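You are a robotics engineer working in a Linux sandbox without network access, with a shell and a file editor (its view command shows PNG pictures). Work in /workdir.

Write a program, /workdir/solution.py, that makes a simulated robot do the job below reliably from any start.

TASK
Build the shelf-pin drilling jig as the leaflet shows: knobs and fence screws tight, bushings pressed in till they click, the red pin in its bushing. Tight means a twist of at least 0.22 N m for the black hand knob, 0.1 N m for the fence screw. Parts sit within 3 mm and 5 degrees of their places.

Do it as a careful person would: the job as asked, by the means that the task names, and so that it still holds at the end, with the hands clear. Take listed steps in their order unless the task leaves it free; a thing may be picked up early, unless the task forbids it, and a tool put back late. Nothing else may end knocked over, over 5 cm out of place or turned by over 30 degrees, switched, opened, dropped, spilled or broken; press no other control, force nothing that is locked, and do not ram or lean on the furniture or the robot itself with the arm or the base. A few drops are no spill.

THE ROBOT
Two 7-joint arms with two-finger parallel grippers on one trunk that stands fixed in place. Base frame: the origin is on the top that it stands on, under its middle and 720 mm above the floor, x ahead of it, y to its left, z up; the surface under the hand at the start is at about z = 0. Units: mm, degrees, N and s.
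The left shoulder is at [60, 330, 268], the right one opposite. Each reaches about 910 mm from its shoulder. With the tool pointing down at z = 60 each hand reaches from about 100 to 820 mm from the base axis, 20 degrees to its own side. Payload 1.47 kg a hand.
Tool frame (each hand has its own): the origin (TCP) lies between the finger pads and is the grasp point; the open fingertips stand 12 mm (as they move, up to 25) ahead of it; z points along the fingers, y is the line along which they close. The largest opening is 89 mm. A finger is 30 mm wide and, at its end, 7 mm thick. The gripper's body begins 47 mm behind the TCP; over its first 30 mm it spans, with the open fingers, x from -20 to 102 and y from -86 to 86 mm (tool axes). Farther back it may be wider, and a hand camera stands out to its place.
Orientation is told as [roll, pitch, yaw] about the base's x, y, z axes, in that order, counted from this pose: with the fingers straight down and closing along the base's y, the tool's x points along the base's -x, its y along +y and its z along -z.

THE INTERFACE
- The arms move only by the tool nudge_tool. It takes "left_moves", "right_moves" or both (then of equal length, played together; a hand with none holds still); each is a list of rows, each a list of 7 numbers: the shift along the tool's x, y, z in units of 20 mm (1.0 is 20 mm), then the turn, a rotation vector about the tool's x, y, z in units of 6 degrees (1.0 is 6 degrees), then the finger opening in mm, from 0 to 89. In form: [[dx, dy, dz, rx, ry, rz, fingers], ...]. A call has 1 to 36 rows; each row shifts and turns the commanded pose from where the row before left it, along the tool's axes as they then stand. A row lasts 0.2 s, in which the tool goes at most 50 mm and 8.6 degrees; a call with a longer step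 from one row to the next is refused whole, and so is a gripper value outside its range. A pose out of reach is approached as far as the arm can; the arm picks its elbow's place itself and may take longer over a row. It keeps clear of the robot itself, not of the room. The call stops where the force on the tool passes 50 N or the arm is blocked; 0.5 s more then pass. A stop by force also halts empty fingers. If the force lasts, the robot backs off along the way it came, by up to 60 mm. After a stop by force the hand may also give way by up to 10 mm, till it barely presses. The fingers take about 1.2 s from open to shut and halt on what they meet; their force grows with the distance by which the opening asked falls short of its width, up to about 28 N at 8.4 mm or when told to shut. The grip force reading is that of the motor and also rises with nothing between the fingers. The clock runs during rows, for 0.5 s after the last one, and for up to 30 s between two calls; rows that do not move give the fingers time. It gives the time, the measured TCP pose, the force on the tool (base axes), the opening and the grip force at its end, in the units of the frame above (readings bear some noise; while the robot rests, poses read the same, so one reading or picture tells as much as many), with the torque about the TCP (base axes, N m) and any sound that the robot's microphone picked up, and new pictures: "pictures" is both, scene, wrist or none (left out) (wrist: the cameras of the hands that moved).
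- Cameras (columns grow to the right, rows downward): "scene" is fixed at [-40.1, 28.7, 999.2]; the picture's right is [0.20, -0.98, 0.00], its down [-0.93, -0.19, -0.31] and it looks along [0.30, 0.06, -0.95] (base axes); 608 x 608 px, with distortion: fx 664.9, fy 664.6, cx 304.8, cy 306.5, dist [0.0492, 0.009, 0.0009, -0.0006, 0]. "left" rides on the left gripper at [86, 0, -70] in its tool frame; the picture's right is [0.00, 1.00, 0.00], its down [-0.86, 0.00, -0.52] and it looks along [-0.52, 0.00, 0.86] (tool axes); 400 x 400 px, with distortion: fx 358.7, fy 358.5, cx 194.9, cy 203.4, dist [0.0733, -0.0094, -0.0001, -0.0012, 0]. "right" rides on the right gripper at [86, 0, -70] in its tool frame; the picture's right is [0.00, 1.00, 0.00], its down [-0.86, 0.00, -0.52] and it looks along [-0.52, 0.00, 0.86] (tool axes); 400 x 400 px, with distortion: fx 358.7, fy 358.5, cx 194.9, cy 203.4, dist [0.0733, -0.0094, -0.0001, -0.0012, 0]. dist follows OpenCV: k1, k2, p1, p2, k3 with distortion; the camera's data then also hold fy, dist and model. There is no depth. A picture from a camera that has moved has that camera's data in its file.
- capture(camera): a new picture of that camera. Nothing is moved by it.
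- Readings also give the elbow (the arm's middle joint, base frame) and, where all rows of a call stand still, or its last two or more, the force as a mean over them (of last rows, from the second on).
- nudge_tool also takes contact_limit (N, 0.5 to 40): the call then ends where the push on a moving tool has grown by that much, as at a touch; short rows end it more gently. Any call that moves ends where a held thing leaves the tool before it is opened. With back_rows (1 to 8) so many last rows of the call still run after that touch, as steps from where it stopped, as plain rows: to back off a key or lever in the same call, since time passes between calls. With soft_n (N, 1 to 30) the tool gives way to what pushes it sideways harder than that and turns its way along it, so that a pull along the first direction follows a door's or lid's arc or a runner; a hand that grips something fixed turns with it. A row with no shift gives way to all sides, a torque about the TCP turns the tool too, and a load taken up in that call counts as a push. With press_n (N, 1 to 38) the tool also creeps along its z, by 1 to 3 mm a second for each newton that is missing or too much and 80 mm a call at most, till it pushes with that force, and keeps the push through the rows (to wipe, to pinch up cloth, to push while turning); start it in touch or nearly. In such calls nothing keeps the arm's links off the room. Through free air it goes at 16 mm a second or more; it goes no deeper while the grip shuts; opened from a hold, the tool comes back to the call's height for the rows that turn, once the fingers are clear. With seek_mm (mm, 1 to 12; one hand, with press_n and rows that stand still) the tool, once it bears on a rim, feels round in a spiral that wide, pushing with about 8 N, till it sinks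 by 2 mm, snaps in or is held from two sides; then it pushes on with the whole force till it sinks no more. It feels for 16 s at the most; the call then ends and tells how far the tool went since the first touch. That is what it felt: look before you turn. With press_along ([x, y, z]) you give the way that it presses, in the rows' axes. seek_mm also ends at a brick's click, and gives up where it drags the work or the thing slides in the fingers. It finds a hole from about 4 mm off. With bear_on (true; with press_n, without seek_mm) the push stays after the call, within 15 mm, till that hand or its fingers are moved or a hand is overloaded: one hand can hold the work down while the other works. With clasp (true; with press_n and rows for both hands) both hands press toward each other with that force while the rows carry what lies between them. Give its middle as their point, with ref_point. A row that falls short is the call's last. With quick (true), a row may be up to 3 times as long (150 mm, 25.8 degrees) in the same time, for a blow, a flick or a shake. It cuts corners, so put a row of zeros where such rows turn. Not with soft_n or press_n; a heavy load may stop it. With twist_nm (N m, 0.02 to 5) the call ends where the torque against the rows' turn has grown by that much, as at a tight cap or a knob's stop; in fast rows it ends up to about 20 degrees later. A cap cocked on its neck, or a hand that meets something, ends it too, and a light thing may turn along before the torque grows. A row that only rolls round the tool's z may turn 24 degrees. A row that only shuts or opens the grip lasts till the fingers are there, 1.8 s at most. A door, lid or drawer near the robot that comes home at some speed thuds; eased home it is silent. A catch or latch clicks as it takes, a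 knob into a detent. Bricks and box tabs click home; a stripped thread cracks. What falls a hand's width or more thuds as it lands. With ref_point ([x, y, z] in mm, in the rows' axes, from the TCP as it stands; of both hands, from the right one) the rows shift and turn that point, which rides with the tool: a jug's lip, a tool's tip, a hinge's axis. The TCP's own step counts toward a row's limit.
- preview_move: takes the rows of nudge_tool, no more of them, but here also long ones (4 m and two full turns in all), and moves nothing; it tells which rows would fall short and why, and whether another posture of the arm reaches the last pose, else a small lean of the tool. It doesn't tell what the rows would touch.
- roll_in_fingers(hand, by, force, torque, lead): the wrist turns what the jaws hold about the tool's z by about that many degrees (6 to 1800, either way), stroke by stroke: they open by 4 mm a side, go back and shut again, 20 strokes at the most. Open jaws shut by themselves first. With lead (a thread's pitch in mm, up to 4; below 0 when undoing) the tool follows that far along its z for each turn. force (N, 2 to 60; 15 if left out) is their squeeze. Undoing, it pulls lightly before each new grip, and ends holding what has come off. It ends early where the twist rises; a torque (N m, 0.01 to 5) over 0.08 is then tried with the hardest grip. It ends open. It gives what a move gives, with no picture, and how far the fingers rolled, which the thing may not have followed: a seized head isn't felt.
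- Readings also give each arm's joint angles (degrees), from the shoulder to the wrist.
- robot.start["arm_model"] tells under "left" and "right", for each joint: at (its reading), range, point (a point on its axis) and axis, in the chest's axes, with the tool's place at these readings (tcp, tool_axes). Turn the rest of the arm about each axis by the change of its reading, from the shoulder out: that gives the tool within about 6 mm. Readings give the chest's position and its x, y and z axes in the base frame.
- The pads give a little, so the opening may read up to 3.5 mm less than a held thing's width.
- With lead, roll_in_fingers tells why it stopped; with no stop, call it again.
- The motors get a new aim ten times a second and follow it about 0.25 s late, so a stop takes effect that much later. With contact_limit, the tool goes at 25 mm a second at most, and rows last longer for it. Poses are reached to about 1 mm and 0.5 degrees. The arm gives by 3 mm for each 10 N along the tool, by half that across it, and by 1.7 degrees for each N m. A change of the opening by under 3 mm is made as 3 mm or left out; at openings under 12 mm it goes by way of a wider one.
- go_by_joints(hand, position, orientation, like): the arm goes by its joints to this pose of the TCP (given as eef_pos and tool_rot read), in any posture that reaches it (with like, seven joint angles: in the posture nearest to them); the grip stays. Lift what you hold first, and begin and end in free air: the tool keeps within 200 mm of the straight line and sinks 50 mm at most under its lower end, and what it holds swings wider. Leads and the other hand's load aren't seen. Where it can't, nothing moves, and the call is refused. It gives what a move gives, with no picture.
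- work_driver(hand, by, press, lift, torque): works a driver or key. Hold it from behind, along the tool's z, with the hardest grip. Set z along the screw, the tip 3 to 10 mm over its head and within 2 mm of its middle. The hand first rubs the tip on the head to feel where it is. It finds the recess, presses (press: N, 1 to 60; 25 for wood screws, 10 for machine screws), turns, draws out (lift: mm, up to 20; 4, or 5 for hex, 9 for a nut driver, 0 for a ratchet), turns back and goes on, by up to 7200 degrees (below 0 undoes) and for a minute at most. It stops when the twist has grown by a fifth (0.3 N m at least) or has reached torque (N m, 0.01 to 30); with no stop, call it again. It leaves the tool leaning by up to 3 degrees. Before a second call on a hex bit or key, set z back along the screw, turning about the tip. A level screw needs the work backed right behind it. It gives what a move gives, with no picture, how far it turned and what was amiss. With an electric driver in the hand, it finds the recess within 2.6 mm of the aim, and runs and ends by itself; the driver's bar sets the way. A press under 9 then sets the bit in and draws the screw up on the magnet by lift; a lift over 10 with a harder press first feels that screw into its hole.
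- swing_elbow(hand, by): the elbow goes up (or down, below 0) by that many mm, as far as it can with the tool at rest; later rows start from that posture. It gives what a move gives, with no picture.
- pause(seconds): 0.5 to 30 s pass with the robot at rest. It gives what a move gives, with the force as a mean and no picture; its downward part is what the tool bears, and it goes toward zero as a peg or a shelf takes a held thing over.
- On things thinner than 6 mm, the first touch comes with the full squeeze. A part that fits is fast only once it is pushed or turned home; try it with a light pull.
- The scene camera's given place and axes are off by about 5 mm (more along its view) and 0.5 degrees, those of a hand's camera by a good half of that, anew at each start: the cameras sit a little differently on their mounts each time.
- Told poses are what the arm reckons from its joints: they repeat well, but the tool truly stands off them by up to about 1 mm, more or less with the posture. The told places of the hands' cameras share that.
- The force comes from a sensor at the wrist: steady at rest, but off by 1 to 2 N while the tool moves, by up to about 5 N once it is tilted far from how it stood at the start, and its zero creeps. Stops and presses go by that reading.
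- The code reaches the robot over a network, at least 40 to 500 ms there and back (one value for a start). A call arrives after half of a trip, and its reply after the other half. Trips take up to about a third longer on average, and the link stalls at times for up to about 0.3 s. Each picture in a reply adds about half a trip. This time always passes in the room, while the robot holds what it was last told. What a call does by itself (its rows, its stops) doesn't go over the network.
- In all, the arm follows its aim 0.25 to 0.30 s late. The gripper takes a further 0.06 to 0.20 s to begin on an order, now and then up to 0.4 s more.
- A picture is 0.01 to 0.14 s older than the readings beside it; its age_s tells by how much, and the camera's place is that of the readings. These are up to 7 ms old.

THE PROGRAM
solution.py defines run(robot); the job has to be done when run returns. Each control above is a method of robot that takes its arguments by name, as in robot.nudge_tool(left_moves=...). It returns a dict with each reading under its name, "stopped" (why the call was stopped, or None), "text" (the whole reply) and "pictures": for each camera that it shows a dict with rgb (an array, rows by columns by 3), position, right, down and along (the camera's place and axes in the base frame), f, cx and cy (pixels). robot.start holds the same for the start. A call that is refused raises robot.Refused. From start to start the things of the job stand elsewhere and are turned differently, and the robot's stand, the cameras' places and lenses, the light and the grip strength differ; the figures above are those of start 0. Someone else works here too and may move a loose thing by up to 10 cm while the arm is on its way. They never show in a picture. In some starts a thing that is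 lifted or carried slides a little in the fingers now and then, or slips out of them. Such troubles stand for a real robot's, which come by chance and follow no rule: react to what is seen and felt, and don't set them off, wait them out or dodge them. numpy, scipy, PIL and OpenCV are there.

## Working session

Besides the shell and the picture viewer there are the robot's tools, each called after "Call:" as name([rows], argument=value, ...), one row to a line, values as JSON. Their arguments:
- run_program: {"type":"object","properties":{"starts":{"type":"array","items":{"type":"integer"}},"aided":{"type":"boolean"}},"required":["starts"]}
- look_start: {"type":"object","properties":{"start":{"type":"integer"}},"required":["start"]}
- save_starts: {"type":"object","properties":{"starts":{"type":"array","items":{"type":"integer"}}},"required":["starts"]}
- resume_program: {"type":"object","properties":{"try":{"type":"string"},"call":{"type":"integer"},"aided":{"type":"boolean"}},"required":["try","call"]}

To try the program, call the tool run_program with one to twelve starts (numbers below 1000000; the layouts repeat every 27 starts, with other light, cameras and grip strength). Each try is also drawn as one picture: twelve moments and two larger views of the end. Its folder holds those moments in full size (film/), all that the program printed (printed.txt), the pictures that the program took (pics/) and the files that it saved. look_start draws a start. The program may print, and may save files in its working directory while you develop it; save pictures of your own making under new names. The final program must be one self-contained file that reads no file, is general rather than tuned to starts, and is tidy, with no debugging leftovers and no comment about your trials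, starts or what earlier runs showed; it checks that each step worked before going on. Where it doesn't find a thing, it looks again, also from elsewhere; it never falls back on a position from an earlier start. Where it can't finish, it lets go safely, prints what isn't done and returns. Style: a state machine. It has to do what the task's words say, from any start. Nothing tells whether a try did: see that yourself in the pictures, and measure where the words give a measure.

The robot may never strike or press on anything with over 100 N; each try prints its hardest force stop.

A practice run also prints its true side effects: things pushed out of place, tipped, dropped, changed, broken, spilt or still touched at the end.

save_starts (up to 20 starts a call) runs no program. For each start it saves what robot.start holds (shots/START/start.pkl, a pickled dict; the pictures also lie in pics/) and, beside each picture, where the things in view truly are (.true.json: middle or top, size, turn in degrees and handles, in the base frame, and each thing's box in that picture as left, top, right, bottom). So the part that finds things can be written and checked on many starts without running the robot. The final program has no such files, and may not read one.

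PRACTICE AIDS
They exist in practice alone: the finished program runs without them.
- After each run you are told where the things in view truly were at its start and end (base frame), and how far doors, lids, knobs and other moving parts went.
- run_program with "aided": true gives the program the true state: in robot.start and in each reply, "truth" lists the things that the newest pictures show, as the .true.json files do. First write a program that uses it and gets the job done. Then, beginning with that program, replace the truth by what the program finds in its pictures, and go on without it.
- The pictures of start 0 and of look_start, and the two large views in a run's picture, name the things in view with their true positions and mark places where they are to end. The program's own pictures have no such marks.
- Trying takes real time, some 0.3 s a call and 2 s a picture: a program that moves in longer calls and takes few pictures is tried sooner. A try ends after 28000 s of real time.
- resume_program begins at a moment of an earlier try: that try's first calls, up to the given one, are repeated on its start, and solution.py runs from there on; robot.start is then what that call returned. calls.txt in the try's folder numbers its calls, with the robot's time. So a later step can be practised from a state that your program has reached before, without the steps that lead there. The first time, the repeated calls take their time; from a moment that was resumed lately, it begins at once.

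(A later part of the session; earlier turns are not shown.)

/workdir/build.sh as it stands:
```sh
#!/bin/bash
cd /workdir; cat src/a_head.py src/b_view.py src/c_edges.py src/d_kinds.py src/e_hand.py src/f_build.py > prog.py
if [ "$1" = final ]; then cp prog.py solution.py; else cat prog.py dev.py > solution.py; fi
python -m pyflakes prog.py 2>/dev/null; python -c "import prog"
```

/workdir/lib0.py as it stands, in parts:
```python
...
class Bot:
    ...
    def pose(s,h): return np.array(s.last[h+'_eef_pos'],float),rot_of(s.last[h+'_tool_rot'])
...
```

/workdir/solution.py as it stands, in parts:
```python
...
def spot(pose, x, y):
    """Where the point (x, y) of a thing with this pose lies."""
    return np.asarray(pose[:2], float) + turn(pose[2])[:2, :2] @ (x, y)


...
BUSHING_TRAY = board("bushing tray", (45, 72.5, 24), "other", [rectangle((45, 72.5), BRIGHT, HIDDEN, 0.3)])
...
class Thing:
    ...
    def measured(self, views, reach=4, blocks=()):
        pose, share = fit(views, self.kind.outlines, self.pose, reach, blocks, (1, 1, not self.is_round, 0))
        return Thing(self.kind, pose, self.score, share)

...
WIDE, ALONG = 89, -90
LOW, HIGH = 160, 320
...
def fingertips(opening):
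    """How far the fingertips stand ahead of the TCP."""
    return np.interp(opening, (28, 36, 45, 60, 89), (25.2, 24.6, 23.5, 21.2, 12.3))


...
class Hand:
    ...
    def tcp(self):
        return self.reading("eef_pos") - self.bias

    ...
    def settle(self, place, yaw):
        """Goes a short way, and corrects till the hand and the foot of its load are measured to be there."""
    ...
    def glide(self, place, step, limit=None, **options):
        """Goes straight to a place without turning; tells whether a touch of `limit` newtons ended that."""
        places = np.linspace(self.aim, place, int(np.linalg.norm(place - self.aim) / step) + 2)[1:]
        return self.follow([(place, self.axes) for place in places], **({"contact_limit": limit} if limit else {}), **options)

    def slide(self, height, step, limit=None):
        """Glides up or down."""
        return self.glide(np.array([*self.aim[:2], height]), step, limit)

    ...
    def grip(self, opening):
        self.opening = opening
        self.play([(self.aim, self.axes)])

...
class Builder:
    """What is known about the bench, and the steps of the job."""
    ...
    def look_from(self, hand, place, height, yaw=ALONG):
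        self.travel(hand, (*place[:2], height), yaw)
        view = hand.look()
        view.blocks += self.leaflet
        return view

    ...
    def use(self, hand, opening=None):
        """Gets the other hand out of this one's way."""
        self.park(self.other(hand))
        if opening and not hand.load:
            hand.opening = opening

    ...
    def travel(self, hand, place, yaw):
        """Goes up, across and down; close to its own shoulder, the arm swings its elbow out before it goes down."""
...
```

```bash
cd /workdir; sed -n 481,1021p src/f_build.py | head -c 29000
```

```text
            raise Trouble(f"the fingers missed the {kind.name}")
        if kind in (BAR, FENCE) and not thing.shows_holes([hand.look()]):
            raise Trouble(f"the fingers are not at the middle of the {kind.name}")
        self.lift(hand, thing, AWRY * (kind is LEANING_WASHER or thing.tilt > 0))

    @staticmethod
    def pinch(hand, thing, place, yaw):
        slack = 9 if thing.tilt else 2.5
        hand.settle((*place[:2], thing.blocks[0].origin[2] + 10 + fingertips(hand.opening)), yaw)
        if hand.slide(place[2], 2, 3) and hand.slide(place[2], 1, 3) and hand.tcp[2] > place[2] + slack:
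            raise Trouble(f"the fingers do not get round the {thing.kind.name}")
        hand.grip(0)

    def lift(self, hand, thing, tilt):
        """Lifts the gripped thing, giving way sideways where it sticks."""
        kind, height = thing.kind, hand.aim[2]
        self.things.remove(thing)
        offset = hand.tool.T @ (thing.middle + (0, 0, kind.size[2] / 2) - hand.tcp) * (1, 0, 1)
        hand.load = Load(kind, float(hand.width), offset, thing.pose[2] - hand.yaw, hand.tcp, hand.yaw, tilt)
        for _ in range(6):
            if not hand.slide(height + (90 if kind is DRIVER else 25), 4, 12):
                return
            push = hand.reading("contact_force") * (1, 1, 0)
            hand.glide(hand.aim + push / max(np.linalg.norm(push), 1), 1)
        self.let_go(hand)
        raise Trouble(f"the {kind.name} does not come free")

    @staticmethod
    def let_go(hand, height=LOW):
        load, hand.load = hand.load, None
        hand.grip(min(WIDE, load.width + (26 if load.kind is DRIVER else 9)))
        hand.stand_up()
        hand.slide(hand.aim[2] + 20, 8)
        hand.slide(max(height, hand.aim[2]), 30)

    def put_back(self, hand):
        """Puts the load down where it came from."""
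        load = hand.load
        self.travel(hand, load.origin + (0, 0, 90), load.yaw)
        hand.slide(load.origin[2] - 5, 2, 4)
        self.let_go(hand)

    # ------------------------------------------------------------ things that have fallen over

    def examine_fallen(self, hand, thing):
        """Measures a round part that may have fallen, from all sides on which the hand has room."""
        kind, place, (low, high) = thing.kind, thing.middle + (0, 0, 115), hand.yaw_range(thing.middle)
        yaws = [yaw for yaw in np.linspace(high - 5, low + 55, 4)
                if self.roomiest_yaw(hand, [place], [yaw], hand.opening, [thing])[1] > 8]
        views = [self.look_from(hand, place, place[2], yaw) for yaw in yaws] or [self.look_from(hand, place, HIGH)]
        tops, masks = {*kind.tops, self.floor_at(place) + kind.size[2]}, self.obstacles([thing], 1.5)
        found = find(kind, views, place[:2], 15, self.pegs, 0.4, tops=tops)
        if not found:
            found = [fit_fallen(kind, views, seen.middle, self.floor_at(seen.middle), 0.5, masks)
                     for seen in find_fallen(kind, views, place[:2], 30, self.floor_at, masks)[:1]]
        return self.revise(thing, found)

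    def take_fallen(self, hand, thing):
        """Grips a fallen part so that it can be turned upright; where there is no room for that, grips it anyhow."""
        body, heading = thing.kind.body, thing.pose[2]
        if not body:
            return self.take_board(hand, thing)
        if thing.tilt > 135:
            point, width, yaws = thing.point(body.free + 6), 2 * body.cylinders[-1][0], range(-450, 91, 10)
        elif thing.tilt > 70:
            point, width, yaws = thing.point(body.free + 15), 2 * body.cylinders[-1][0], [hand.allowed_yaw(thing.middle, heading)]
        else:
            point, width, yaws = thing.point(6), 2 * thing.kind.size[0], [hand.allowed_yaw(thing.middle, heading + 180)]
        grips = [self.rate_grip(hand, thing, point, yaws, width + spare) for spare in (11, 6)]
        is_neat = max(grips)[0] > 1
        if not is_neat:
            for angle in range(0, 360, 30):
                yaw = hand.allowed_yaw(thing.middle, heading + angle)
                grips += [self.rate_grip(hand, thing, thing.middle + aside * turn(yaw)[:, 0], [yaw],
                                         self.girth(thing, yaw) + 6, 0.5 * (angle % 90 > 0)) for aside in range(-12, 13, 3)]
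        self.seize(hand, thing, max(grips), width if is_neat else np.inf)

    def take_board(self, hand, thing):
        """Grips a fallen board where there is room, off its middle if it is to go from hand to hand."""
        width, yaws = 2 * thing.kind.size[0], [thing.pose[2] + ALONG]
        grips = [self.rate_grip(hand, thing, thing.middle + along * thing.axes[:, 1] + (0, 0, 4), yaws, width + spare)
                 for along in (60, 0, 30, -30, -60, 80, -80) for spare in (11, 6)]
        is_neat = thing.tilt > AWRY and max(grips[:2])[0] > 1
        if max(grips)[0] < 0.5:
            self.drag(hand, thing)
            raise Trouble(f"the fingers had no room for the {thing.kind.name}")
        self.seize(hand, thing, max(grips[:2] if is_neat else grips), width if is_neat else np.inf)

    def seize(self, hand, thing, grip, width):
        """Takes a fallen part with this grip; its tilt counts as known if the fingers stop at this width."""
        _, hand.opening, yaw, place = grip
        self.pinch(hand, thing, np.array(place), yaw)
        if hand.width < 3.5:
            self.doubted.append(thing)
            raise Trouble(f"the fingers missed the {thing.kind.name}")
        self.lift(hand, thing, thing.tilt if abs(hand.width - width) < 3 else AWRY)

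    def drag(self, hand, thing):
        """Draws a board to its roomier side, with the shut fingers pressing on its top."""
        pose = (*thing.middle[:2], thing.pose[2], thing.middle[2] + thing.kind.size[2] / 2)
        ends = [Thing(thing.kind, (*spot(pose, aside, 0), *pose[2:])) for aside in (18, -18)]
        end, height = max(ends, key=partial(self.room_by, hand, thing)), pose[3] + fingertips(0)
        hand.grip(0)
        self.travel(hand, (*pose[:2], PIN_TOP + 35), pose[2] + ALONG)
        if hand.slide(height - 8, 2, 3) and hand.tcp[2] < height + 12:
            hand.glide(np.array([*end.pose[:2], hand.aim[2]]), 2, 22, press_n=10)
        hand.slide(LOW, 20)

    def reach_in(self, hand, thing):
        """Grips a part that lies close to the arm's own column, with the tool leaning away from that."""
        column = (*SHOULDERS[hand.side], bearing(SHOULDERS[hand.side], thing.middle))
        axes = turn(column[2] - 180) @ DOWN @ turn(-24, "y")
        place = np.array([*spot(column, max(apart(thing.middle, column) + 8, 93), 0), self.floor_at(thing.middle) + 29.5])
        hand.opening = 60
        self.travel(hand, (*spot(column, 205, 0), 190), column[2] - 180)
        hand.swing(place - 70 * axes[:, 2], axes)
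        with suppress(OutOfReach):
            hand.glide(place, 3, 4)
        hand.grip(0)
        if hand.width < 3.5:
            self.doubted.append(thing)
            raise Trouble(f"the fingers missed the {thing.kind.name}")
        hand.glide(hand.aim + turn(column[2]) @ (25, 0, 8), 3)
        self.lift(hand, thing, AWRY)
        hand.stand_up()

    @staticmethod
    def girth(thing, yaw):
        """How wide the fingers must open for a fallen round part at this yaw."""
        return 2 * abs((np.vstack(thing.solids()) - thing.middle) @ turn(yaw)[:, 1]).max()

    def rate_grip(self, hand, thing, point, yaws, opening, handicap=0):
        """The merit, the opening, the best yaw and the place of a grip that reaches a little below this point."""
        floor, tips = self.floor_at(thing.middle), fingertips(opening)
        place = np.array([*point[:2], max(point[2] - 6, floor + 3.5) + tips])
        yaw, room = self.roomiest_yaw(hand, [place], yaws, opening, [thing])
        merit = min(room, 3.4) - apart(point, thing.middle) / 200 - handicap
        return merit, opening, yaw, (*place[:2], max(point[2] - 6, floor - 0.5) + tips)

    def present(self, hand, middle, yaw, axes):
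        """Brings the middle of the load to a place, with the tool swung from this yaw to these axes."""
        place = middle - axes @ (hand.load.offset + (0, 0, hand.load.kind.size[2] / 2))
        self.use(hand)
        self.travel(hand, place + (0, 0, 30), yaw)
        hand.swing(hand.aim, axes)
        hand.swing(place, axes)

    def set_down(self, hand):
        """Puts a part down beside the base, swung towards upright if its tilt is known, to be taken anew."""
        load, sign = hand.load, 1 if hand is self.left else -1
        if load.kind.size == WASHER.size:
            return self.lay_flat(hand, spot(self.corner(self.right), 18, 0))
        place = np.array([np.clip(self.jig[0] - 105, 110, 140), 95 * sign, 45] if load.kind.body else [*spot(self.jig, 115, 0), 75])
        lean = min(load.tilt, 40) * (load.tilt > AWRY)
        yaw = 90 * sign - 180 if lean else hand.allowed_yaw(place, ALONG - load.skew * bool(load.kind.body))
        self.present(hand, place, yaw, turn(yaw) @ DOWN @ turn(lean, "y"))
        hand.slide(hand.aim[2] - place[2] - 2, 1.5, 2.5)
        self.let_go(hand)
        if not load.kind.body:
            return self.survey()
        self.things.insert(0, fallen(load.kind, *place[:2], load.kind.size[2] / 2, 0, AWRY))

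    def hand_over(self, giver):
        """One hand holds a fallen part out sideways, and the other takes it by its top."""
        taker, sign, yaw = (self.right, -1, 0) if giver is self.left else (self.left, 1, -360)
        load, kind, lean = giver.load, giver.load.kind, min(giver.load.tilt, 90)
        width, height = 2 * kind.size[0], kind.size[2]
        ahead = fingertips(width) - (min(kind.bite, kind.body.free - 2) if kind.body else kind.bite)
        held = -180 - 90 * sign if kind.body else -180
        self.present(giver, HANDOVER, held, turn(sign * lean, "x") @ turn(held) @ DOWN)
        axes = turn(sign * (lean - load.tilt), "x") @ DOWN
        top = giver.tcp + giver.tool @ (load.offset + (0, 0, height / 2)) - axes[:, 2] * height / 2
        taker.opening = width + 11
        self.travel(taker, top - (ahead + 60) * axes[:, 2], yaw)
        taker.swing(taker.aim, axes)
        taker.swing(top - (ahead + 18) * axes[:, 2], axes)
        taker.glide(top - ahead * axes[:, 2], 1.5, 4)
        taker.grip(0)
        if abs(taker.width - width) > 2.5:
            taker.grip(width + 11)
            taker.swing(taker.aim - 60 * axes[:, 2], axes)
            giver.load = load._replace(tilt=AWRY)
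            raise Trouble(f"the {kind.name} does not go from hand to hand")
        offset = np.array([0, 0, (top - taker.tcp) @ axes[:, 2]])
        origin = load.origin + turn(load.yaw) @ DOWN @ load.offset
        taker.load = Load(kind, width, offset, load.skew, np.array([*origin[:2], height + offset[2]]),
                          taker.allowed_yaw(origin, load.yaw + 180), 0 if kind.body else AWRY)
        self.let_go(giver)
        self.park(giver)
        taker.stand_up()

    # ------------------------------------------------------------ washers that are off their pegs

    def fetch_washer(self, hand):
        """A flat washer is too thin to pinch: it is pushed out over a corner of the tray and taken there."""
        for _ in range(12):
            hand.opening = 34
            washer = self.examine(hand, WASHER)
            if washer.pose[3] == PEG_TOP or washer.kind is LEANING_WASHER or washer.tilt:
                return self.take(hand, washer, *self.grip_pose(hand, washer))
            corner = self.corner(hand)
            inward, aside = turn(corner[2])[:2, :2].T @ (washer.pose[:2] - corner[:2])
            if inward < 7.5 and abs(aside) < 4:
                return self.take(hand, washer, *self.corner_grip(hand, corner)[:2])
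            self.push(hand, washer, spot(corner, 6, 0))
        raise Trouble("the washer does not get to the tray's corner")

    def corner(self, hand):
        """The roomier of the tray's corners by the pegs, with the heading that points into the tray."""
        pose, (width, length, _) = self.tray.pose, PARTS_TRAY.size
        corners = [(*spot(pose, -width, -sign * length), pose[2] + 45 * sign) for sign in (1, -1)]
        return max(corners, key=lambda corner: self.corner_grip(hand, corner)[2])

    def corner_grip(self, hand, corner):
        place = np.array([*spot(corner, -4.2, 0), PARTS_TRAY.size[2] - 3.3 + fingertips(24)])
        washers = [thing for thing in self.things if thing.kind.size == WASHER.size]
        return place, *self.roomiest_yaw(hand, [place], corner[2] + HALF_TURNS, 34, [self.tray, *washers])

    def lay_flat(self, hand, place):
        """Puts down on the tray a washer that is held aslant."""
        top = PARTS_TRAY.size[2] + WASHER.size[2]
        self.travel(hand, (*place, top + 40), ALONG)
        hand.slide(top + 2 - hand.load.offset[2], 1, 1.5)
        self.let_go(hand, 0)
        self.things.insert(0, Thing(WASHER, (*place, 0, top)))

    def push(self, hand, washer, goal):
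        """Pushes a flat washer one straight stretch towards the goal, with the side of the shut fingers."""
        others = [(*thing.pose[:2], thing.kind.size[0]) for thing in self.things if thing.is_round and thing is not washer]
        posts = np.array([(*peg, PEG_RADIUS) for peg in self.pegs] + others)
        height = PARTS_TRAY.size[2] + fingertips(0)
        if washer.pose[3] != PARTS_TRAY.size[2] + WASHER.size[2]:
            raise Trouble("the washer lies where it cannot be picked up")
        for end, side in plan_pushes(washer.pose[:2], goal, self.tray.pose, posts):
            heading = bearing(washer.pose, end)
            first, last = (np.array([*spot((*place[:2], heading), -behind, side), height])
                           for place, behind in ((washer.pose, 23), (end, 19)))
            yaw, room = self.roomiest_yaw(hand, [first, last], heading + ALONG + HALF_TURNS, 0, [washer])
            if room > 1:
                break
        else:
            raise Trouble("there is no room to push the washer")
        hand.opening = 0
        self.travel(hand, first + (0, 0, 50), yaw)
        hand.settle(first + (0, 0, 15), yaw)
        hand.slide(height - 3, 1, 2)
        if hand.tcp[2] > height + 0.7:
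            raise Trouble("the fingers do not get behind the washer")
        if hand.tcp[2] > height - 1.8:
            hand.glide(hand.aim + (*(last - hand.tcp)[:2], 0), 3, 22, press_n=3)
        else:
            hand.settle(first, yaw)
            hand.glide(hand.aim + 12 * turn(heading)[:, 0], 2, 8)
        washer.pose[:2] = spot((*hand.tcp[:2], heading), 19, -side)
        hand.glide(np.array([*spot((*hand.aim[:2], heading), -2, 0), height + 6]), 3)
        hand.slide(height + 50, 20)

    # ------------------------------------------------------------ putting things in place

    @staticmethod
    def sight_load(hand, view, expected):
        """Notes how the load has shifted; one view cannot tell along from down, so down is taken till its height is felt."""
        load, is_felt = hand.load, hand.load.failures > 0
        pose, share = fit_held(view, load.kind.outlines, expected.pose, (1, is_felt, not expected.is_round, not is_felt))
        if share > 0.65:
            x, y, z = view.tool.T @ (pose - expected.pose)[[0, 1, 3]]
            hand.load = load._replace(offset=load.offset + (x * (abs(x) > 1.8), y, z * (z > 1.8)),
                                      skew=load.skew + pose[2] - expected.pose[2])

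    def carry_to(self, hand, seat):
        """Brings the held part over its seat; gives the pose at which it is to go down."""
        view = self.sight_jig(hand, seat)
        expected = self.load_in(hand, view)
        self.sight_load(hand, view, expected)
        pose = self.pose_of(seat)
        if seat.mark:
            outlines, height = seat.mark
            mark, share = fit([view], outlines, (*pose[:3], height), 2, expected.blocks)
            if share > 0.5 and apart(mark, pose) < 1.5:
                pose[:2] = mark[:2]
        return pose

    @staticmethod
    def insert(hand, pose, rim):
        """Feels the held thing past the rim, trying round about, and lowers it till it rests."""
        load = hand.load
        yaw = hand.yaw if Thing(load.kind, pose).is_round else pose[2] - load.skew
        offset = turn(yaw) @ DOWN @ load.offset
        is_plug = load.kind in (BUSHING, PIN, FENCE, SCREW)
        height = rim + 10
        for peck in PECKS[:2] if is_plug else PECKS:
            hand.settle(np.array([*(pose[:2] + peck), height]) - offset, yaw)
            rests = hand.slide(max(rim - 6, pose[3] - 4) - offset[2], 0.8, 2.5)
            if rests and is_plug and hand.tcp[2] + offset[2] > pose[3] + 1:
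                hand.seek()
            if not rests or pose[3] + 1.8 < hand.tcp[2] + offset[2] < rim - 2.2:
                rests = hand.slide(pose[3] - 5 - offset[2], 3, 5)
            top = hand.tcp[2] + offset[2]
            if not rests:
                raise Trouble(f"the seat of the {load.kind.name} is not felt")
            if top < max(rim - 5, pose[3] + 1.8):
                return top
            height = max(top, rim) + 3
            hand.slide(height - offset[2], 3)
        hand.load = load._replace(offset=load.offset + (0, 0, np.clip(top - rim, -4, 8)), failures=load.failures + 1)
        raise Trouble(f"the {load.kind.name} does not go in")

    def set_on(self, seat):
        """Sets a part on its seat, unless that is done and only the check is due; gives the hand that is there."""
        if seat is self.unchecked:
            return self.left
        hand = self.get(seat)
        pose = self.carry_to(hand, seat)
        self.insert(hand, pose + (0, 0, 0, 7.5 * (seat.kind is KNOB)), seat.rim)
        if seat.kind is KNOB:
            hand.slide(hand.aim[2] - 2.3, 1)
            hand.roll(240, 15, twist_nm=0.2)
        self.unchecked = seat
        self.let_go(hand, 0 if seat.kind in (BUSHING, SCREW) else LOW)
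        return hand

    def confirm(self, seat, is_there):
        self.unchecked = None
        if not is_there:
            raise Trouble(f"the {seat.kind.name} is not on its seat")
        self.seated.append(seat)

    def fit_part(self, seat):
        """Sets a part on its seat and sees that it is there. A knob is only started on its thread."""
        self.confirm(seat, self.is_seen_on(self.set_on(seat), seat, 6.5 * (seat.kind is KNOB)))

    def set_screw(self, seat):
        """Drops a screw into its hole and feels that it stands there."""
        self.confirm(seat, abs(self.press(self.set_on(seat), seat, 0)[0] - seat.top) < 2.5)

    def press(self, hand, seat, force):
        """Touches a part with the shut fingers, and presses on it; gives its height and whether it clicked."""
        self.use(hand)
        hand.opening = 0
        place = self.pose_of(seat)
        self.travel(hand, (*place[:2], seat.top + 14 + fingertips(0)), place[2] + ALONG)
        hand.grip(0)
        if hand.slide(seat.top - 5 + fingertips(0), 1, 3) and force:
            hand.slide(hand.aim[2] - 18, 1, force)
        felt = hand.tcp[2] - fingertips(0), hand.heard_click
        hand.slide(LOW, 30)
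        return felt

    def fit_bushing(self, seat):
        """Drops a bushing into its hole and presses it home till it clicks."""
        height, clicked = self.press(self.set_on(seat), seat, 36)
        if height > seat.top + 0.6 and not clicked:
            raise Trouble("the bushing did not click")
        self.confirm(seat, height > seat.top - 3)

    def tighten_knob(self, seat):
        """Runs a knob down and tightens it, while the other hand holds the jig by the guide bar."""
        hand, helper = (self.left, self.right) if seat.y > 0 else (self.right, self.left)
        self.use(helper, 54)
        hold = BAR_SEAT._replace(y=-np.sign(seat.y) * 80)
        self.sight_jig(helper, hold)
        x, y, heading, _ = self.pose_of(hold)
        yaw = heading + (ALONG if helper is self.left else ALONG - 180)
        self.travel(helper, (x, y, BAR_TOP + 35), yaw)
        helper.settle(np.array([x, y, BAR_TOP + 32]), yaw)
        if helper.slide(BAR_TOP - 14 + fingertips(36), 3, 5):
            raise Trouble("the fingers do not get round the guide bar")
        helper.grip(0)
        hand.opening = 45
        place = self.pose_of(seat)
        first = hand.yaw_range(place)[1] - 15
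        view = self.look_from(hand, place, LOW, first)
        knob = Thing(KNOB, place + (0, 0, 0, 7))
        jig, share = self.fit_jig(view, self.jig, 4, knob.blocks)
        if share > 0.5:
            place = spot(jig, seat.x, seat.y)
        hand.settle(np.array([*place[:2], KNOB_TOP + 40]), first)
        if hand.slide(KNOB_TOP + 15, 3, 5):
            raise Trouble("the fingers do not get round the knob")
        twist = self.screw_down(hand)
        hand.slide(LOW, 20)
        helper.grip(54)
        helper.slide(LOW, 20)
        self.park(helper)
        if twist < 0.27:
            raise Trouble("the knob is not tight")
        if abs(self.press(hand, seat, 0)[0] - KNOB_TOP) > 1.5:
            raise Trouble("the knob is not down")

    @staticmethod
    def screw_down(hand):
        """Turns the knob stroke by stroke till it is tight; gives the greatest twist."""
        first, height, snug, greatest = hand.yaw, hand.aim[2], False, 0
        for _ in range(18):
            slack = hand.twist
            hand.grip(0)
            if abs(hand.width - 2 * KNOB.size[0]) > 2.5:
                raise Trouble("the fingers missed the knob")
            if snug:
                while greatest < KNOB_TWIST and first - hand.yaw < 2 * LOBE:
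                    hand.roll(5, 5)
                    greatest = max(greatest, hand.twist - slack)
            else:
                hand.slide(height - 1, 1)
                hand.roll(5 * LOBE, twist_nm=0.1)
            snug = snug or bool(hand.reply["stopped"])
            hand.grip(45)
            if greatest > 0.27:
                break
            hand.slide(height, 2)
            hand.roll(-LOBE * np.floor((first + 10 - hand.yaw) / LOBE))
            first = hand.yaw
        return greatest

    # ------------------------------------------------------------ the driver

    def take_driver(self):
        if not self.right.load:
            self.fetch(self.right, DRIVER)
            self.stand = self.stand or self.right.load

    def sight_bit(self, view):
        """Takes the held driver to be where its bit is, which is in line with both ends of its panel."""
        hand, length = self.right, DRIVER.size[2]
        pose = np.array([*view.tcp[:2], *self.load_in(hand, view).pose[2:]])
        slid, share = fit_held(view, DRIVER.outlines[:1], pose, (1, 0, 1, 1))
        if share > 0.6 and slid[3] < pose[3] - 2:
            pose[3] = slid[3]
        (upper, one), (lower, other) = (fit([view], [end], pose, 4, free=(1, 1, 1, 0)) for end in DRIVER.outlines)
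        if min(one, other) > 0.6:
            tip = lower + (lower - upper) * (length - PANEL_FOOT) / (PANEL_FOOT - PANEL_TOP)
            offset = view.tool.T @ ((*tip[:2], pose[3] - length) - view.tcp) - (0, 0, length)
            hand.load = hand.load._replace(offset=offset)

    def drive_screw(self, seat):
        """Sets the bit on a screw and runs the driver till its clutch clicks."""
        hand = self.right
        self.take_driver()
        for peck in PECKS[:7]:
            self.sight_bit(self.sight_jig(hand, seat, HIGH - 20))
            pose = self.pose_of(seat)
            yaw = pose[2] + ALONG
            tip = turn(yaw) @ DOWN @ (hand.load.offset + (0, 0, DRIVER.size[2]))
            hand.settle(np.array([*(pose[:2] + 2 * peck), LOOSE_SCREW_TOP + 12]) - tip, yaw)
            hand.slide(FENCE_TOP - 3 - tip[2], 1, 3)
            touch = hand.tcp[2]
            hand.slide(hand.aim[2] + 7, 3)
            hand.note(self.robot.work_driver(hand=hand.side, by=3600, press=12, lift=4, torque=0.3), astray=True)
            done = hand.heard_click and hand.tcp[2] < max(SCREW_TOP - 1 - tip[2], touch - 4.5)
            hand.slide(hand.aim[2] + 20, 4)
            if done:
                return
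        raise Trouble("the screw is not tight")

    def stow_driver(self):
        """Puts the driver's bit back into the hole in the middle of its stand."""
        hand, taken = self.right, self.stand
        self.take_driver()
        view = self.look_from(hand, taken.origin, HIGH - 20, taken.yaw)
        self.sight_bit(view)
        guesses = [(*taken.origin[:2], self.bench[2] + skew, STAND_TOP) for skew in range(-45, 46, 15)]
        stand, share = max((fit([view], STAND_OUTLINES, guess, reach, self.load_in(hand, view).blocks, (1, 1, 1, 0))
                            for guess in guesses for reach in (6, 12)), key=itemgetter(1))
        if share < 0.5:
            raise Trouble("the driver's stand is not where it was")
        pose = np.array([*stand[:2], taken.yaw + taken.skew, DRIVER_TOP])
        if self.insert(hand, pose, STAND_TOP + DRIVER.size[2]) > DRIVER_TOP + 25:
            raise Trouble("the driver does not go into its stand")
        self.let_go(hand, HIGH)
        self.things.append(Thing(DRIVER, pose))

    # ------------------------------------------------------------ the state machine

    def clear_hands(self):
        for hand in (self.right, self.left):
            self.park(hand)

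    def free_hands(self):
        """Lifts the hands off the work, the higher one first; one that has a load keeps it."""
        for hand in sorted((self.left, self.right), key=lambda hand: -hand.aim[2]):
            if not hand.load and hand.aim[2] < LOW - 5:
                hand.grip(min(WIDE, hand.width + 10))
            hand.stand_up()
            if hand.aim[2] < LOW - 5:
                hand.slide(LOW, 10)
            if not (hand.load and hand.load.kind is DRIVER):
                self.park(hand)

    def recover(self):
        """Frees the hands and, unless one of them has a load, looks round anew."""
        self.free_hands()
        if not (self.left.load or self.right.load):
            self.find_jig()
            if self.first_views:
                self.survey()

    def give_up(self):
        """Puts down what is held where it came from, and clears the hands."""
        self.free_hands()
        for hand in (self.left, self.right):
            if hand.load:
                self.put_back(hand)
        self.clear_hands()

    def states(self):
        """The states of the job in the leaflet's order, each with its action."""
        left, right = self.left, self.right
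        states = {"clear the hands": self.clear_hands, "find the jig": self.find_jig,
                  "calibrate the left hand": partial(self.calibrate, left),
                  "calibrate the right hand": partial(self.calibrate, right), "survey the bench": self.survey}
        for name, action, seats in (
                ("fit spacer", self.fit_part, SPACER_SEATS), ("fit guide bar", self.fit_part, [BAR_SEAT]),
                ("fit washer", self.fit_part, WASHER_SEATS), ("start knob", self.fit_part, KNOB_SEATS),
                ("tighten knob", self.tighten_knob, KNOB_SEATS[::-1]),
                ("press in bushing", self.fit_bushing, BUSHING_SEATS), ("fit pin", self.fit_part, [PIN_SEAT]),
                ("fit fence", self.fit_part, [FENCE_SEAT]), ("set screw", self.set_screw, SCREW_SEATS)):
            states.update({f"{name} {number}": partial(action, seat) for number, seat in enumerate(seats, 1)})
        states["take the driver"] = self.take_driver
        states.update({f"drive screw {n}": partial(self.drive_screw, seat) for n, seat in enumerate(SCREW_SEATS, 1)})
        return {**states, "put the driver back": self.stow_driver, "withdraw": self.clear_hands}


def run(robot):
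    """Goes from state to state; a state that fails leads to "recover" and back, or to "give up"."""
    builder = Builder(robot)
    actions = builder.states()
    pending = list(actions)
    actions.update({"recover": builder.recover, "give up": builder.give_up})
    state = pending[0]
    while state != "end":
        try:
            actions[state]()
        except (Trouble, robot.Refused) as trouble:
            print(f"{state}: {trouble}")
            builder.troubles.append(trouble)
            state = "end" if state == "give up" else "recover" if len(builder.troubles) < ATTEMPTS else "give up"
            continue
        if state == pending[0]:
            pending, builder.troubles = pending[1:], []
        state = "end" if state == "give up" or not pending else pending[0]
    print(f'Not done: "{pending[0]}" and all that follows it.' if pending else "The jig is built.")
```

Call:
resume_program(try="059_start293", call=68, aided=true)

```text
start 293: the program ran to its end; ended at 1811 s after 969 calls; force stops 14, the hardest at 68 N; side effects: none; picture: runs/066_start293/film.png
truly, at the start (base frame, mm): jig base middle [270.0, 60.0, 37.0], turned -90.0 degrees; guide bar middle [385.0, 69.0, 9.0], turned -89.0 degrees; jig fence middle [440.0, 55.0, 10.0], turned -91.0 degrees; jig spacer middle [363.0, 253.0, 10.0], turned -117.0 degrees; fender washer middle [248.0, -186.0, 19.0], turned -96.0 degrees; jig spacer middle [375.0, 353.0, 10.0], turned -88.0 degrees; fender washer middle [254.0, -225.0, 29.0], turned -90.0 degrees; index pin middle [306.0, -245.0, 26.0], turned -90.0 degrees; drill bushing middle [254.0, 365.0, 21.0], turned -90.0 degrees; drill bushing middle [254.0, 315.0, 21.0], turned -90.0 degrees; drill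 bushing middle [254.0, 265.0, 21.0], turned -90.0 degrees; drill bushing middle [306.0, 365.0, 21.0], turned -90.0 degrees; drill bushing middle [306.0, 315.0, 21.0], turned -90.0 degrees; drill bushing middle [306.0, 265.0, 21.0], turned -90.0 degrees; black hand knob middle [421.0, 271.0, 11.0], turned -85.0 degrees; fence screw middle [306.0, -145.0, 21.0], turned -90.0 degrees
truly, at the end (base frame, mm): jig base middle [271.0, 87.0, 37.0], turned -89.0 degrees; guide bar middle [385.0, 69.0, 9.0], turned -89.0 degrees; jig fence middle [440.0, 55.0, 10.0], turned -91.0 degrees; jig spacer middle [363.0, 253.0, 10.0], turned -117.0 degrees; fender washer middle [248.0, -186.0, 19.0], turned -96.0 degrees; jig spacer middle [375.0, 353.0, 10.0], turned -88.0 degrees; fender washer middle [254.0, -225.0, 29.0], turned -90.0 degrees; index pin middle [306.0, -245.0, 26.0], turned -90.0 degrees; drill bushing middle [254.0, 365.0, 21.0], turned -90.0 degrees; drill bushing middle [254.0, 315.0, 21.0], turned -90.0 degrees; drill bushing middle [254.0, 265.0, 21.0], turned -90.0 degrees; drill bushing middle [306.0, 365.0, 21.0], turned -90.0 degrees; drill bushing middle [306.0, 315.0, 21.0], turned -90.0 degrees; drill bushing middle [306.0, 265.0, 21.0], turned -90.0 degrees; black hand knob middle [421.0, 271.0, 11.0], turned -85.0 degrees; fence screw middle [306.0, -145.0, 21.0], turned -90.0 degrees
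[ 2.801e+02  3.136e+02 -2.000e-01  2.400e+01] 0.5988700564971752
thick40 3:6.8 6:19.3 8:18.5 10:19.8 13:19.6 17:19.8 21:19.8
fit spacer 1: the left hand was stopped on its way
[ 2.800e+02  3.139e+02 -2.000e-01  2.400e+01] 0.6067415730337079
thick40 3:6.9 6:20.6 8:18.8 10:20.9 13:11.1 17:19.8 21:20.5
fit spacer 1: the left hand was stopped on its way
[ 2.800e+02  3.136e+02 -2.000e-01  2.400e+01] 0.6089385474860335
thick40 3:6.5 6:6.5 8:18.5 10:20.6 13:19.3 17:20.3 21:20.3
fit spacer 1: the left hand was stopped on its way
[ 2.798e+02  3.135e+02 -1.000e-01  2.400e+01] 0.6179775280898876
fit spacer 1: the left hand was stopped on its way
[ 2.800e+02  3.135e+02 -2.000e-01  2.400e+01] 0.6145251396648045
fit spacer 1: the left hand was stopped on its way
[280.4 313.3  -0.5  24. ] 0.5
fit spacer 1: the left hand did not get to its place
[ 2.800e+02  3.134e+02 -2.000e-01  2.400e+01] 0.5875706214689266
fit spacer 1: the left hand was stopped on its way
[ 2.822e+02  3.136e+02 -2.000e-01  2.400e+01] 0.6123595505617978
fit spacer 1: the left hand was stopped on its way
[ 2.800e+02  3.135e+02 -2.000e-01  2.400e+01] 0.6179775280898876
fit spacer 1: the left hand was stopped on its way
[ 2.802e+02  3.134e+02 -1.000e-01  2.400e+01] 0.6123595505617978
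fit spacer 1: the left hand was stopped on its way
[ 2.801e+02  3.135e+02 -2.000e-01  2.400e+01] 0.6836158192090396
fit spacer 1: the left hand was stopped on its way
[280.5 313.5   0.5  24. ] 0.39106145251396646
fit spacer 1: the left hand was stopped on its way
Not done: "fit spacer 1" and all that follows it.
calls 1037 t 1811.0 cpu 87
```

```bash
cd /workdir; cat > x5.py <<'EOF'

_st0=Builder.states
def _xs(b):
    A=_st0(b)
    def probe():
      try:
        hand=b.left; tray=[t for t in b.things if t.kind is BUSHING_TRAY][0]
        b.use(hand,40)
        views=[b.look_from(hand,tray.pose,h) for h in (220,160)]
        tray=tray.measured(views,4); print(np.round(tray.pose,1),tray.share)
        for label,opening,yaw,half in (('thick40',40,ALONG+90,20),('thick0',0,ALONG+90,0),('wide',0,ALONG,0)):
            hand.grip(opening); out=[]; half=hand.width/2 if half else 0
            edge=np.array([*spot(tray.pose,0,72.5)]); y=tray.pose[2]+yaw-(180 if yaw==0 else 0)
            for depth in (3,6,8,10,13,17,21):
                z=24-depth+fingertips(hand.width); start=np.array([edge[0],edge[1]+half+(20 if label!='wide' else 24),z])
                if not out: b.travel(hand,start+(0,0,40),y)
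                hand.settle(start,y)
                hit=hand.glide(start-(0,16,0),0.5,1.5)
                out.append(f'{depth}:{hand.tcp[1]-edge[1]-half:.1f}{"" if hit else "?"}')
                hand.glide(start,3)
            print(label,*out); hand.slide(LOW,20)
      except Trouble as e: print(e)
      raise SystemExit
    return {'fit spacer 1':probe}
Builder.states=_xs
EOF
python res.py 059_start293 "fit spacer 1"; cat x5.py >> solution.py; tail -c 1500 solution.py | head -20; cat res.py
```

```text
call 68
FjY3pvmRPJ7PJ/++/AOolEHCYXL9xYe/vXph8Pxc8osphmHy/AAAAAAAAAAAUp9XkzP/vv5R0lGJoBWgISwCFlGgKh5RSlChLAUsDhZRoEolDGIi/82cylU5AKL6OhXXng8ALr8mdaDV4QJR0lGJoBWgISwCFlGgKh5RSlChLAUsDSwOGlGgSiUNI8RTJ2db/779PyTjDvPp0vxpb7rzVi20/zJwZzdVzZL9WY3/sKVPrP/bOBeRYp+A/v5FlEXiId78qFl+XMKfgPxt9npohU+u/lHSUYnSUdS4='

_st0=Builder.states
def _xs(b):
    A=_st0(b)
    def probe():
      try:
        hand=b.left; tray=[t for t in b.things if t.kind is BUSHING_TRAY][0]
        b.use(hand,40)
        views=[b.look_from(hand,tray.pose,h) for h in (220,160)]
        tray=tray.measured(views,4); print(np.round(tray.pose,1),tray.share)
        for label,opening,yaw,half in (('thick40',40,ALONG+90,20),('thick0',0,ALONG+90,0),('wide',0,ALONG,0)):
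            hand.grip(opening); out=[]; half=hand.width/2 if half else 0
            edge=np.array([*spot(tray.pose,0,72.5)]); y=tray.pose[2]+yaw-(180 if yaw==0 else 0)
            for depth in (3,6,8,10,13,17,21):
                z=24-depth+fingertips(hand.width); start=np.array([edge[0],edge[1]+half+(20 if label!='wide' else 24),z])
                if not out: b.travel(hand,start+(0,0,40),y)
                hand.settle(start,y)
                hit=hand.glide(start-(0,16,0),0.5,1.5)
                out.append(f'{depth}:{hand.tcp[1]-edge[1]-half:.1f}{"" if hit else "?"}')
import sys,pickle,os
# res.py run "state" ["stop state"]
os.system('/workdir/build.sh'); n,b=pickle.load(open(f'/workdir/runs/{sys.argv[1]}/states.pkl','rb'))[sys.argv[2]]
open('/workdir/solution.py','a').write(f"\nRESUME=({sys.argv[2]!r},{n},{b!r})\nSTOP_AT={(sys.argv[3] if len(sys.argv)>3 else None)!r}\n"); print('call',n)

import base64
f=f'/workdir/runs/{sys.argv[1]}/firsts.pkl'
if os.path.exists(f): open('/workdir/solution.py','a').write(f"FIRSTS={base64.b64encode(open(f,'rb').read())!r}\n")
```

Call:
resume_program(try="059_start293", call=68, aided=true)

```text
start 293: the program ran to its end; ended at 336 s after 102 calls; force stops 0; side effects: none; picture: runs/067_start293/film.png
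truly, at the start (base frame, mm): jig base middle [270.0, 60.0, 37.0], turned -90.0 degrees; guide bar middle [385.0, 69.0, 9.0], turned -89.0 degrees; jig fence middle [440.0, 55.0, 10.0], turned -91.0 degrees; jig spacer middle [363.0, 253.0, 10.0], turned -117.0 degrees; fender washer middle [248.0, -186.0, 19.0], turned -96.0 degrees; jig spacer middle [375.0, 353.0, 10.0], turned -88.0 degrees; fender washer middle [254.0, -225.0, 29.0], turned -90.0 degrees; index pin middle [306.0, -245.0, 26.0], turned -90.0 degrees; drill bushing middle [254.0, 365.0, 21.0], turned -90.0 degrees; drill bushing middle [254.0, 315.0, 21.0], turned -90.0 degrees; drill bushing middle [254.0, 265.0, 21.0], turned -90.0 degrees; drill bushing middle [306.0, 365.0, 21.0], turned -90.0 degrees; drill bushing middle [306.0, 315.0, 21.0], turned -90.0 degrees; drill bushing middle [306.0, 265.0, 21.0], turned -90.0 degrees; black hand knob middle [421.0, 271.0, 11.0], turned -85.0 degrees; fence screw middle [306.0, -145.0, 21.0], turned -90.0 degrees
truly, at the end (base frame, mm): jig base middle [270.0, 60.0, 37.0], turned -90.0 degrees; guide bar middle [385.0, 69.0, 9.0], turned -89.0 degrees; jig fence middle [440.0, 55.0, 10.0], turned -91.0 degrees; jig spacer middle [363.0, 253.0, 10.0], turned -117.0 degrees; fender washer middle [248.0, -186.0, 19.0], turned -96.0 degrees; jig spacer middle [375.0, 353.0, 10.0], turned -88.0 degrees; fender washer middle [254.0, -225.0, 29.0], turned -90.0 degrees; index pin middle [306.0, -245.0, 26.0], turned -90.0 degrees; drill bushing middle [254.0, 365.0, 21.0], turned -90.0 degrees; drill bushing middle [254.0, 315.0, 21.0], turned -90.0 degrees; drill bushing middle [254.0, 265.0, 21.0], turned -90.0 degrees; drill bushing middle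 [306.0, 365.0, 21.0], turned -90.0 degrees; drill bushing middle [306.0, 315.0, 21.0], turned -90.0 degrees; drill bushing middle [306.0, 265.0, 21.0], turned -90.0 degrees; black hand knob middle [421.0, 271.0, 11.0], turned -85.0 degrees; fence screw middle [306.0, -145.0, 21.0], turned -90.0 degrees
[ 2.799e+02  3.137e+02 -1.000e-01  2.400e+01] 0.6629213483146067
thick40 3:9.3 6:9.2 8:15.0 10:15.7 13:15.9 17:15.9 21:16.1
thick0 3:7.9 6:8.3 8:8.5 10:14.8 13:14.8 17:14.9 21:15.0
wide 3:16.9 6:16.6 8:16.8 10:16.8 13:16.8 17:16.7 21:16.9
calls 170 t 335.7 cpu 1
```

```bash
cd /workdir; cp -r src src_bak_1340; cat ed.py; grep -l plan_pushes t*.py; cat dev.py | head -80
```

```text
def sub(p,pairs):
    p='/workdir/src/'+p; s=open(p).read()
    for a,b in pairs:
        if isinstance(a,tuple):
            i=s.index(a[0]); j=s.index(a[1],i); s=s[:i]+b+s[j:]
        else:
            assert s.count(a)==1,(a,s.count(a)); s=s.replace(a,b)
    open(p,'w').write(s)
t15.py
t36.py


# ======== development wrapper
import pickle as _pk, time as _time, traceback as _tb
_run=run
def run(robot):
    f=open('trace.txt','w'); G=globals(); S={'n':0,'t':0,'pic':0,'T':{}}; views=[]
    def log(*a): print(*a,file=f,flush=True)
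    def fm(a,d=1): return '['+' '.join(f'{x:.{d}f}' for x in np.ravel(a))+']'
    def truth(r):
        for t in r.get('truth',[]):
            key=(t['name'],tuple(t['centre']),t.get('tilt'))
            if key not in S['T']: S['T'][key]=1; log('      T',t['name'],t['centre'],t.get('yaw'),t.get('tilt'))
    class P:
        start=robot.start; Refused=robot.Refused
        def __getattr__(s,name):
            def call(**kw):
                r=getattr(robot,name)(**kw); S['n']+=1
                if name=='capture': S['pic']+=1; truth(r); return r
                if name=='preview_move': return r
                h='left' if 'left_moves' in kw else 'right' if 'right_moves' in kw else kw.get('hand'); S['t']=r['time_s']
                import sys; fr=sys._getframe(1); names=[]
                while fr and len(names)<3:
                    if fr.f_code.co_name not in('play','w','<lambda>','<listcomp>','follow','glide'): names.append(fr.f_code.co_name)
                    fr=fr.f_back
                log(f"#{S['n']} {r['time_s']:.0f} {h[0]} {names[1]}.{names[0]}",fm(r[h+'_eef_pos']),fm(r[h+'_tool_rot']),'F'+fm(r[h+'_contact_force']),'Tz%.2f'%r[h+'_wrist_torque'][2],'w',r[h+'_gripper_width'],'J'+fm(np.array(r[h+'_joint angles'])[[0,2,4]],0),r.get('heard',''),('STOP '+r['stopped'][:150]) if r['stopped'] else '')
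                known=('time_s','stopped','text','pictures','truth','heard','chest position','chest axes')
                extra={k:v for k,v in r.items() if k not in known and not k.startswith(('left','right','stop'))}
                if extra: log('      X',extra)
                if name=='work_driver' or (kw.get('twist_nm') and not r['stopped'] and r['time_s']-S.get('t0',0)<2.5): log(r['text'][:200],'...',r['text'][r['text'].find('chest axes'):])
                S['t0']=r['time_s']
                return r
            return call
    _look=Hand.look
    def look(h):
        v=_look(h); v.n=S['pic']; views.append(dict(n=v.n,call=S['n'],side=h.side,cor=h.correction,tcp=v.tcp,tool=v.tool,blocks=[tuple(b) for b in v.blocks],width=float(h.width),state=S.get('state'),load=h.load and (h.load.kind.name,h.load.offset,h.load.skew)))
        log('   look',v.n); return v
    Hand.look=look
    _fit=G['fit']
    def fit(vs,outlines,pose,*a,**k):
        p,q=_fit(vs,outlines,pose,*a,**k)
        import sys; fr=sys._getframe(1); n=fr.f_code.co_name
        if n=='measured': n=fr.f_locals['self'].kind.name+'/'+fr.f_back.f_code.co_name
        if n=='fit_jig': n=fr.f_back.f_code.co_name
        if n=='<genexpr>': n='held'
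        if not n.endswith(('find','<listcomp>','leaning_washer','spot_jig')): log('   fit',n,[v.n for v in vs],fm(p,2),'d',fm(p[:3]-np.array(pose[:3]),2),'%.2f'%q)
        return p,q
    G['fit']=fit
    _find=G['find']
    def find(kind,vs,*a,**k):
        T=_find(kind,vs,*a,**k); log('   find',kind.name,[v.n for v in vs],*['%s%s %.2f*%.2f'%(fm(t.pose),'L' if t.kind is LEANING_WASHER else '',t.share,t.score) for t in T[:8]]); return T
    G['find']=find
    _ff=G['fit_fallen']
    def fit_fallen(kind,vs,place,floor,step,blocks):
        t=_ff(kind,vs,place,floor,step,blocks)
        if t.score>0.35 or step<1: log('   fallen',kind.name,[v.n for v in vs] if step<1 else '',fm(t.middle),'head %.0f tilt %.0f q %.2f'%(t.pose[2],t.tilt,t.score))
        return t
    G['fit_fallen']=fit_fallen
    _cal=Hand.calibrate
    def cal(h,vs,c): _cal(h,vs,c); log('   cal',fm(c[:3]),fm(np.degrees(c[3:])),fm(h.bias,2),fm(h.lens_to_tcp,2))
    Hand.calibrate=cal
    _carry=Builder.carry_to; dropped=set()
    def carry_to(b,hand,seat):
        import zlib; name=S['state']; rng=np.random.default_rng([zlib.crc32(name.encode()),int(abs(b.bench[0]*1000+b.bench[1]*100)),SEED])
        p=max([v for k,v in DROP.items() if k in name]+[0])
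        if name not in dropped and rng.random()<p:
            dropped.add(name); log('   DROP',name); goal=b.pose_of(seat)[:2]
            hand.slide(LOW,30)
            path=hand.line([((*goal,LOW),hand.yaw)],40)[:8]; k=rng.integers(0,min(3,len(path))); rows=[]
            for i,(place,axes) in enumerate(path[:k+2]+path[:k+2][-1:]*6):
                rows.append([float(v) for v in (*(hand.axes.T@(place-hand.aim)/20),0,0,0,hand.load.width+9 if k<=i<k+3 else 0)]); hand.aim=place
            hand.note(b.robot.nudge_tool(**{f"{hand.side}_moves":rows}),True)
        return _carry(b,hand,seat)
    Builder.carry_to=carry_to
    import io as _io, base64 as _b64
    names={}
    for k,v in list(G.items()):
        if isinstance(v,(Kind,Seat)) or (isinstance(v,type) and k in ('Thing','Hand','Load','Block','Trouble','OutOfReach','Seat')): names[k]=v
        elif k.endswith('_SEATS'): names.update({f'{k}{i}':x for i,x in enumerate(v)})
    ids={id(v):k for k,v in names.items()}
```

```bash
cd /workdir; cat t36.py; echo ------; cat t15.py | head -40; sed -n 80,140p dev.py
```

```text
import pickle,numpy as np,t12,prog
from prog import *
np.set_printoptions(precision=2,suppress=True)
class H: pass
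for run,ns in (('038_start181',(97,98,99)),('038_start172',(91,92,93))):
    for n in ns:
        v=t12.load(run,n); b=Builder.__new__(Builder); b.right=H(); L=v.meta['load']
        b.right.load=Load(DRIVER,42,np.array([0,0,L[1][2]]),L[2],0,0); b.sight_bit(v); print(run,n,L[1],b.right.load.offset)
# the planner, from all flat places
import json,glob
tray=np.array([280,-195,0,18.]); P=[(254,-165,7),(254,-225,7),(306,-145,5.4),(306,-195,5.4),(306,-245,9)]
corner=(235,-267.5,45); goal=spot(corner,6,0); seen=set()
for s in range(27):
    for f in glob.glob(f'shots/{s}/pics/*.true.json'):
        d=json.load(open(f)); d=d if isinstance(d,list) else d.get('things',d)
        for t in d:
            if 'washer' in t['name'] and t['centre'][2]<21 and (s,*t['centre']) not in seen:
                seen.add((s,*t['centre'])); p=np.array(t['centre'][:2]); out=[]
                for _ in range(8):
                    if apart(p,goal)<1: break
                    R=plan_pushes(p,goal,tray,np.array(P))
                    if not R: out.append('NONE'); break
                    e,side=R[0]; h=bearing(p,e); ov=max((np.array([45,72.5])-abs(spot((*p,h),-16,side+k)-tray[:2])).min() for k in(-13,13))
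                    out.append('(%.0f %.0f s%d o%.0f)'%(*e,side,ov)); p=e
                print(s,t['centre'][:2],*out)
------
from prog import *
import time
tray=np.array([0,0,0,18.]); goal=spot((-45,-72.5,45),6,0)
posts=np.array([(-26,30,7),(-26,-30,7),(26,50,5.4),(26,0,5.4),(26,-50,9)])
for s in [(-33,10), (-12,12), (-29,-49), (-30,-10), (-32,11), (-13,10), (-21,11), (-8,25), (-8,-11), (-20,52), (-15,14),(-32,-60),(-42,-64.5),(-37,-69.5)]:
    p=np.array(s,float); out=[]; t0=time.time()
    for i in range(7):
        P=plan_pushes(p,goal,tray,posts)
        if not P: out.append('none'); break
        p,side=P[0]; out.append((p.round().tolist(),side))
        if apart(p,goal)<1: break
    print(s,out,'%.2f'%(time.time()-t0))
    ids={id(v):k for k,v in names.items()}
    class Pk(_pk.Pickler):
        def persistent_id(s,o):
            if isinstance(o,View):
                if o.n not in firsts:
                    firsts[o.n]=({**o.picture,'rgb':cv2.imencode('.png',np.asarray(o.picture['rgb'],np.uint8))[1].tobytes()},o.tcp,o.tool,o.eye,o.axes); _pk.dump(firsts,open('firsts.pkl','wb'))
                return ('view',o.n)
            return 'robot' if isinstance(o,P) else ids.get(id(o))
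    firsts={}
    def unview(n):
        pic,tcp,tool,eye,axes=_pk.loads(_b64.b64decode(FIRSTS))[n]; pic['rgb']=cv2.imdecode(np.frombuffer(pic['rgb'],np.uint8),1)
        v=View(pic,np.zeros(6),tcp,tool,[]); v.eye,v.axes,v.n=eye,axes,n; return v
    class Up(_pk.Unpickler):
        def persistent_load(s,k): return S['P'] if k=='robot' else unview(k[1]) if isinstance(k,tuple) else names[k]
    def save(b,name):
        if b.troubles: name+='+%d'%len(b.troubles)
        for h in (b.left,b.right): h.reply={k:v for k,v in h.reply.items() if k not in ('pictures','truth','arm_model')}
        o=_io.BytesIO(); Pk(o).dump(b.__dict__); saved[name]=(S['n'],_b64.b64encode(o.getvalue()).decode()); _pk.dump(saved,open('states.pkl','wb'))
    saved={}
    if RESUME:
        S['n']=RESUME[1]; _init=Builder.__init__
        def init(b,r): _init(b,r); b.__dict__.update(Up(_io.BytesIO(_b64.b64decode(RESUME[2]))).load())
        Builder.__init__=init
    _states=Builder.states
    def states(b):
        A=_states(b); S['b']=b
        if RESUME: K=list(A); A={k:A[k] for k in K[K.index(RESUME[0].split('+')[0]):]}; '+' in RESUME[0] and dropped.add(RESUME[0].split('+')[0])
        def wrapd(name,fn):
            def w():
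                log('==',name,'call',S['n'],'t',S['t']); S['state']=name
                save(b,name)
                if name==STOP_AT: raise SystemExit
                if any(k in name for k in SKIP): return
                if DROP and len(b.troubles)>=5: log('!! GIVEUP',name); b.give_up(); return
                try: fn()
                except Exception as e: log('!!',name,repr(e)); raise
            return w
        return {k:wrapd(k,v) for k,v in A.items()}
    Builder.states=states
    truth(robot.start); t0=_time.process_time()
    S['P']=P()
    try: _run(S['P'])
    except SystemExit: pass
    except Exception: log(_tb.format_exc()); print(_tb.format_exc()[-600:])
    _pk.dump(views,open('views.pkl','wb')); print('calls',S['n'],'t',S['t'],'cpu %.0f'%(_time.process_time()-t0))
STOP_AT=None; RESUME=None; DROP={}; SEED=0; SKIP=()
```

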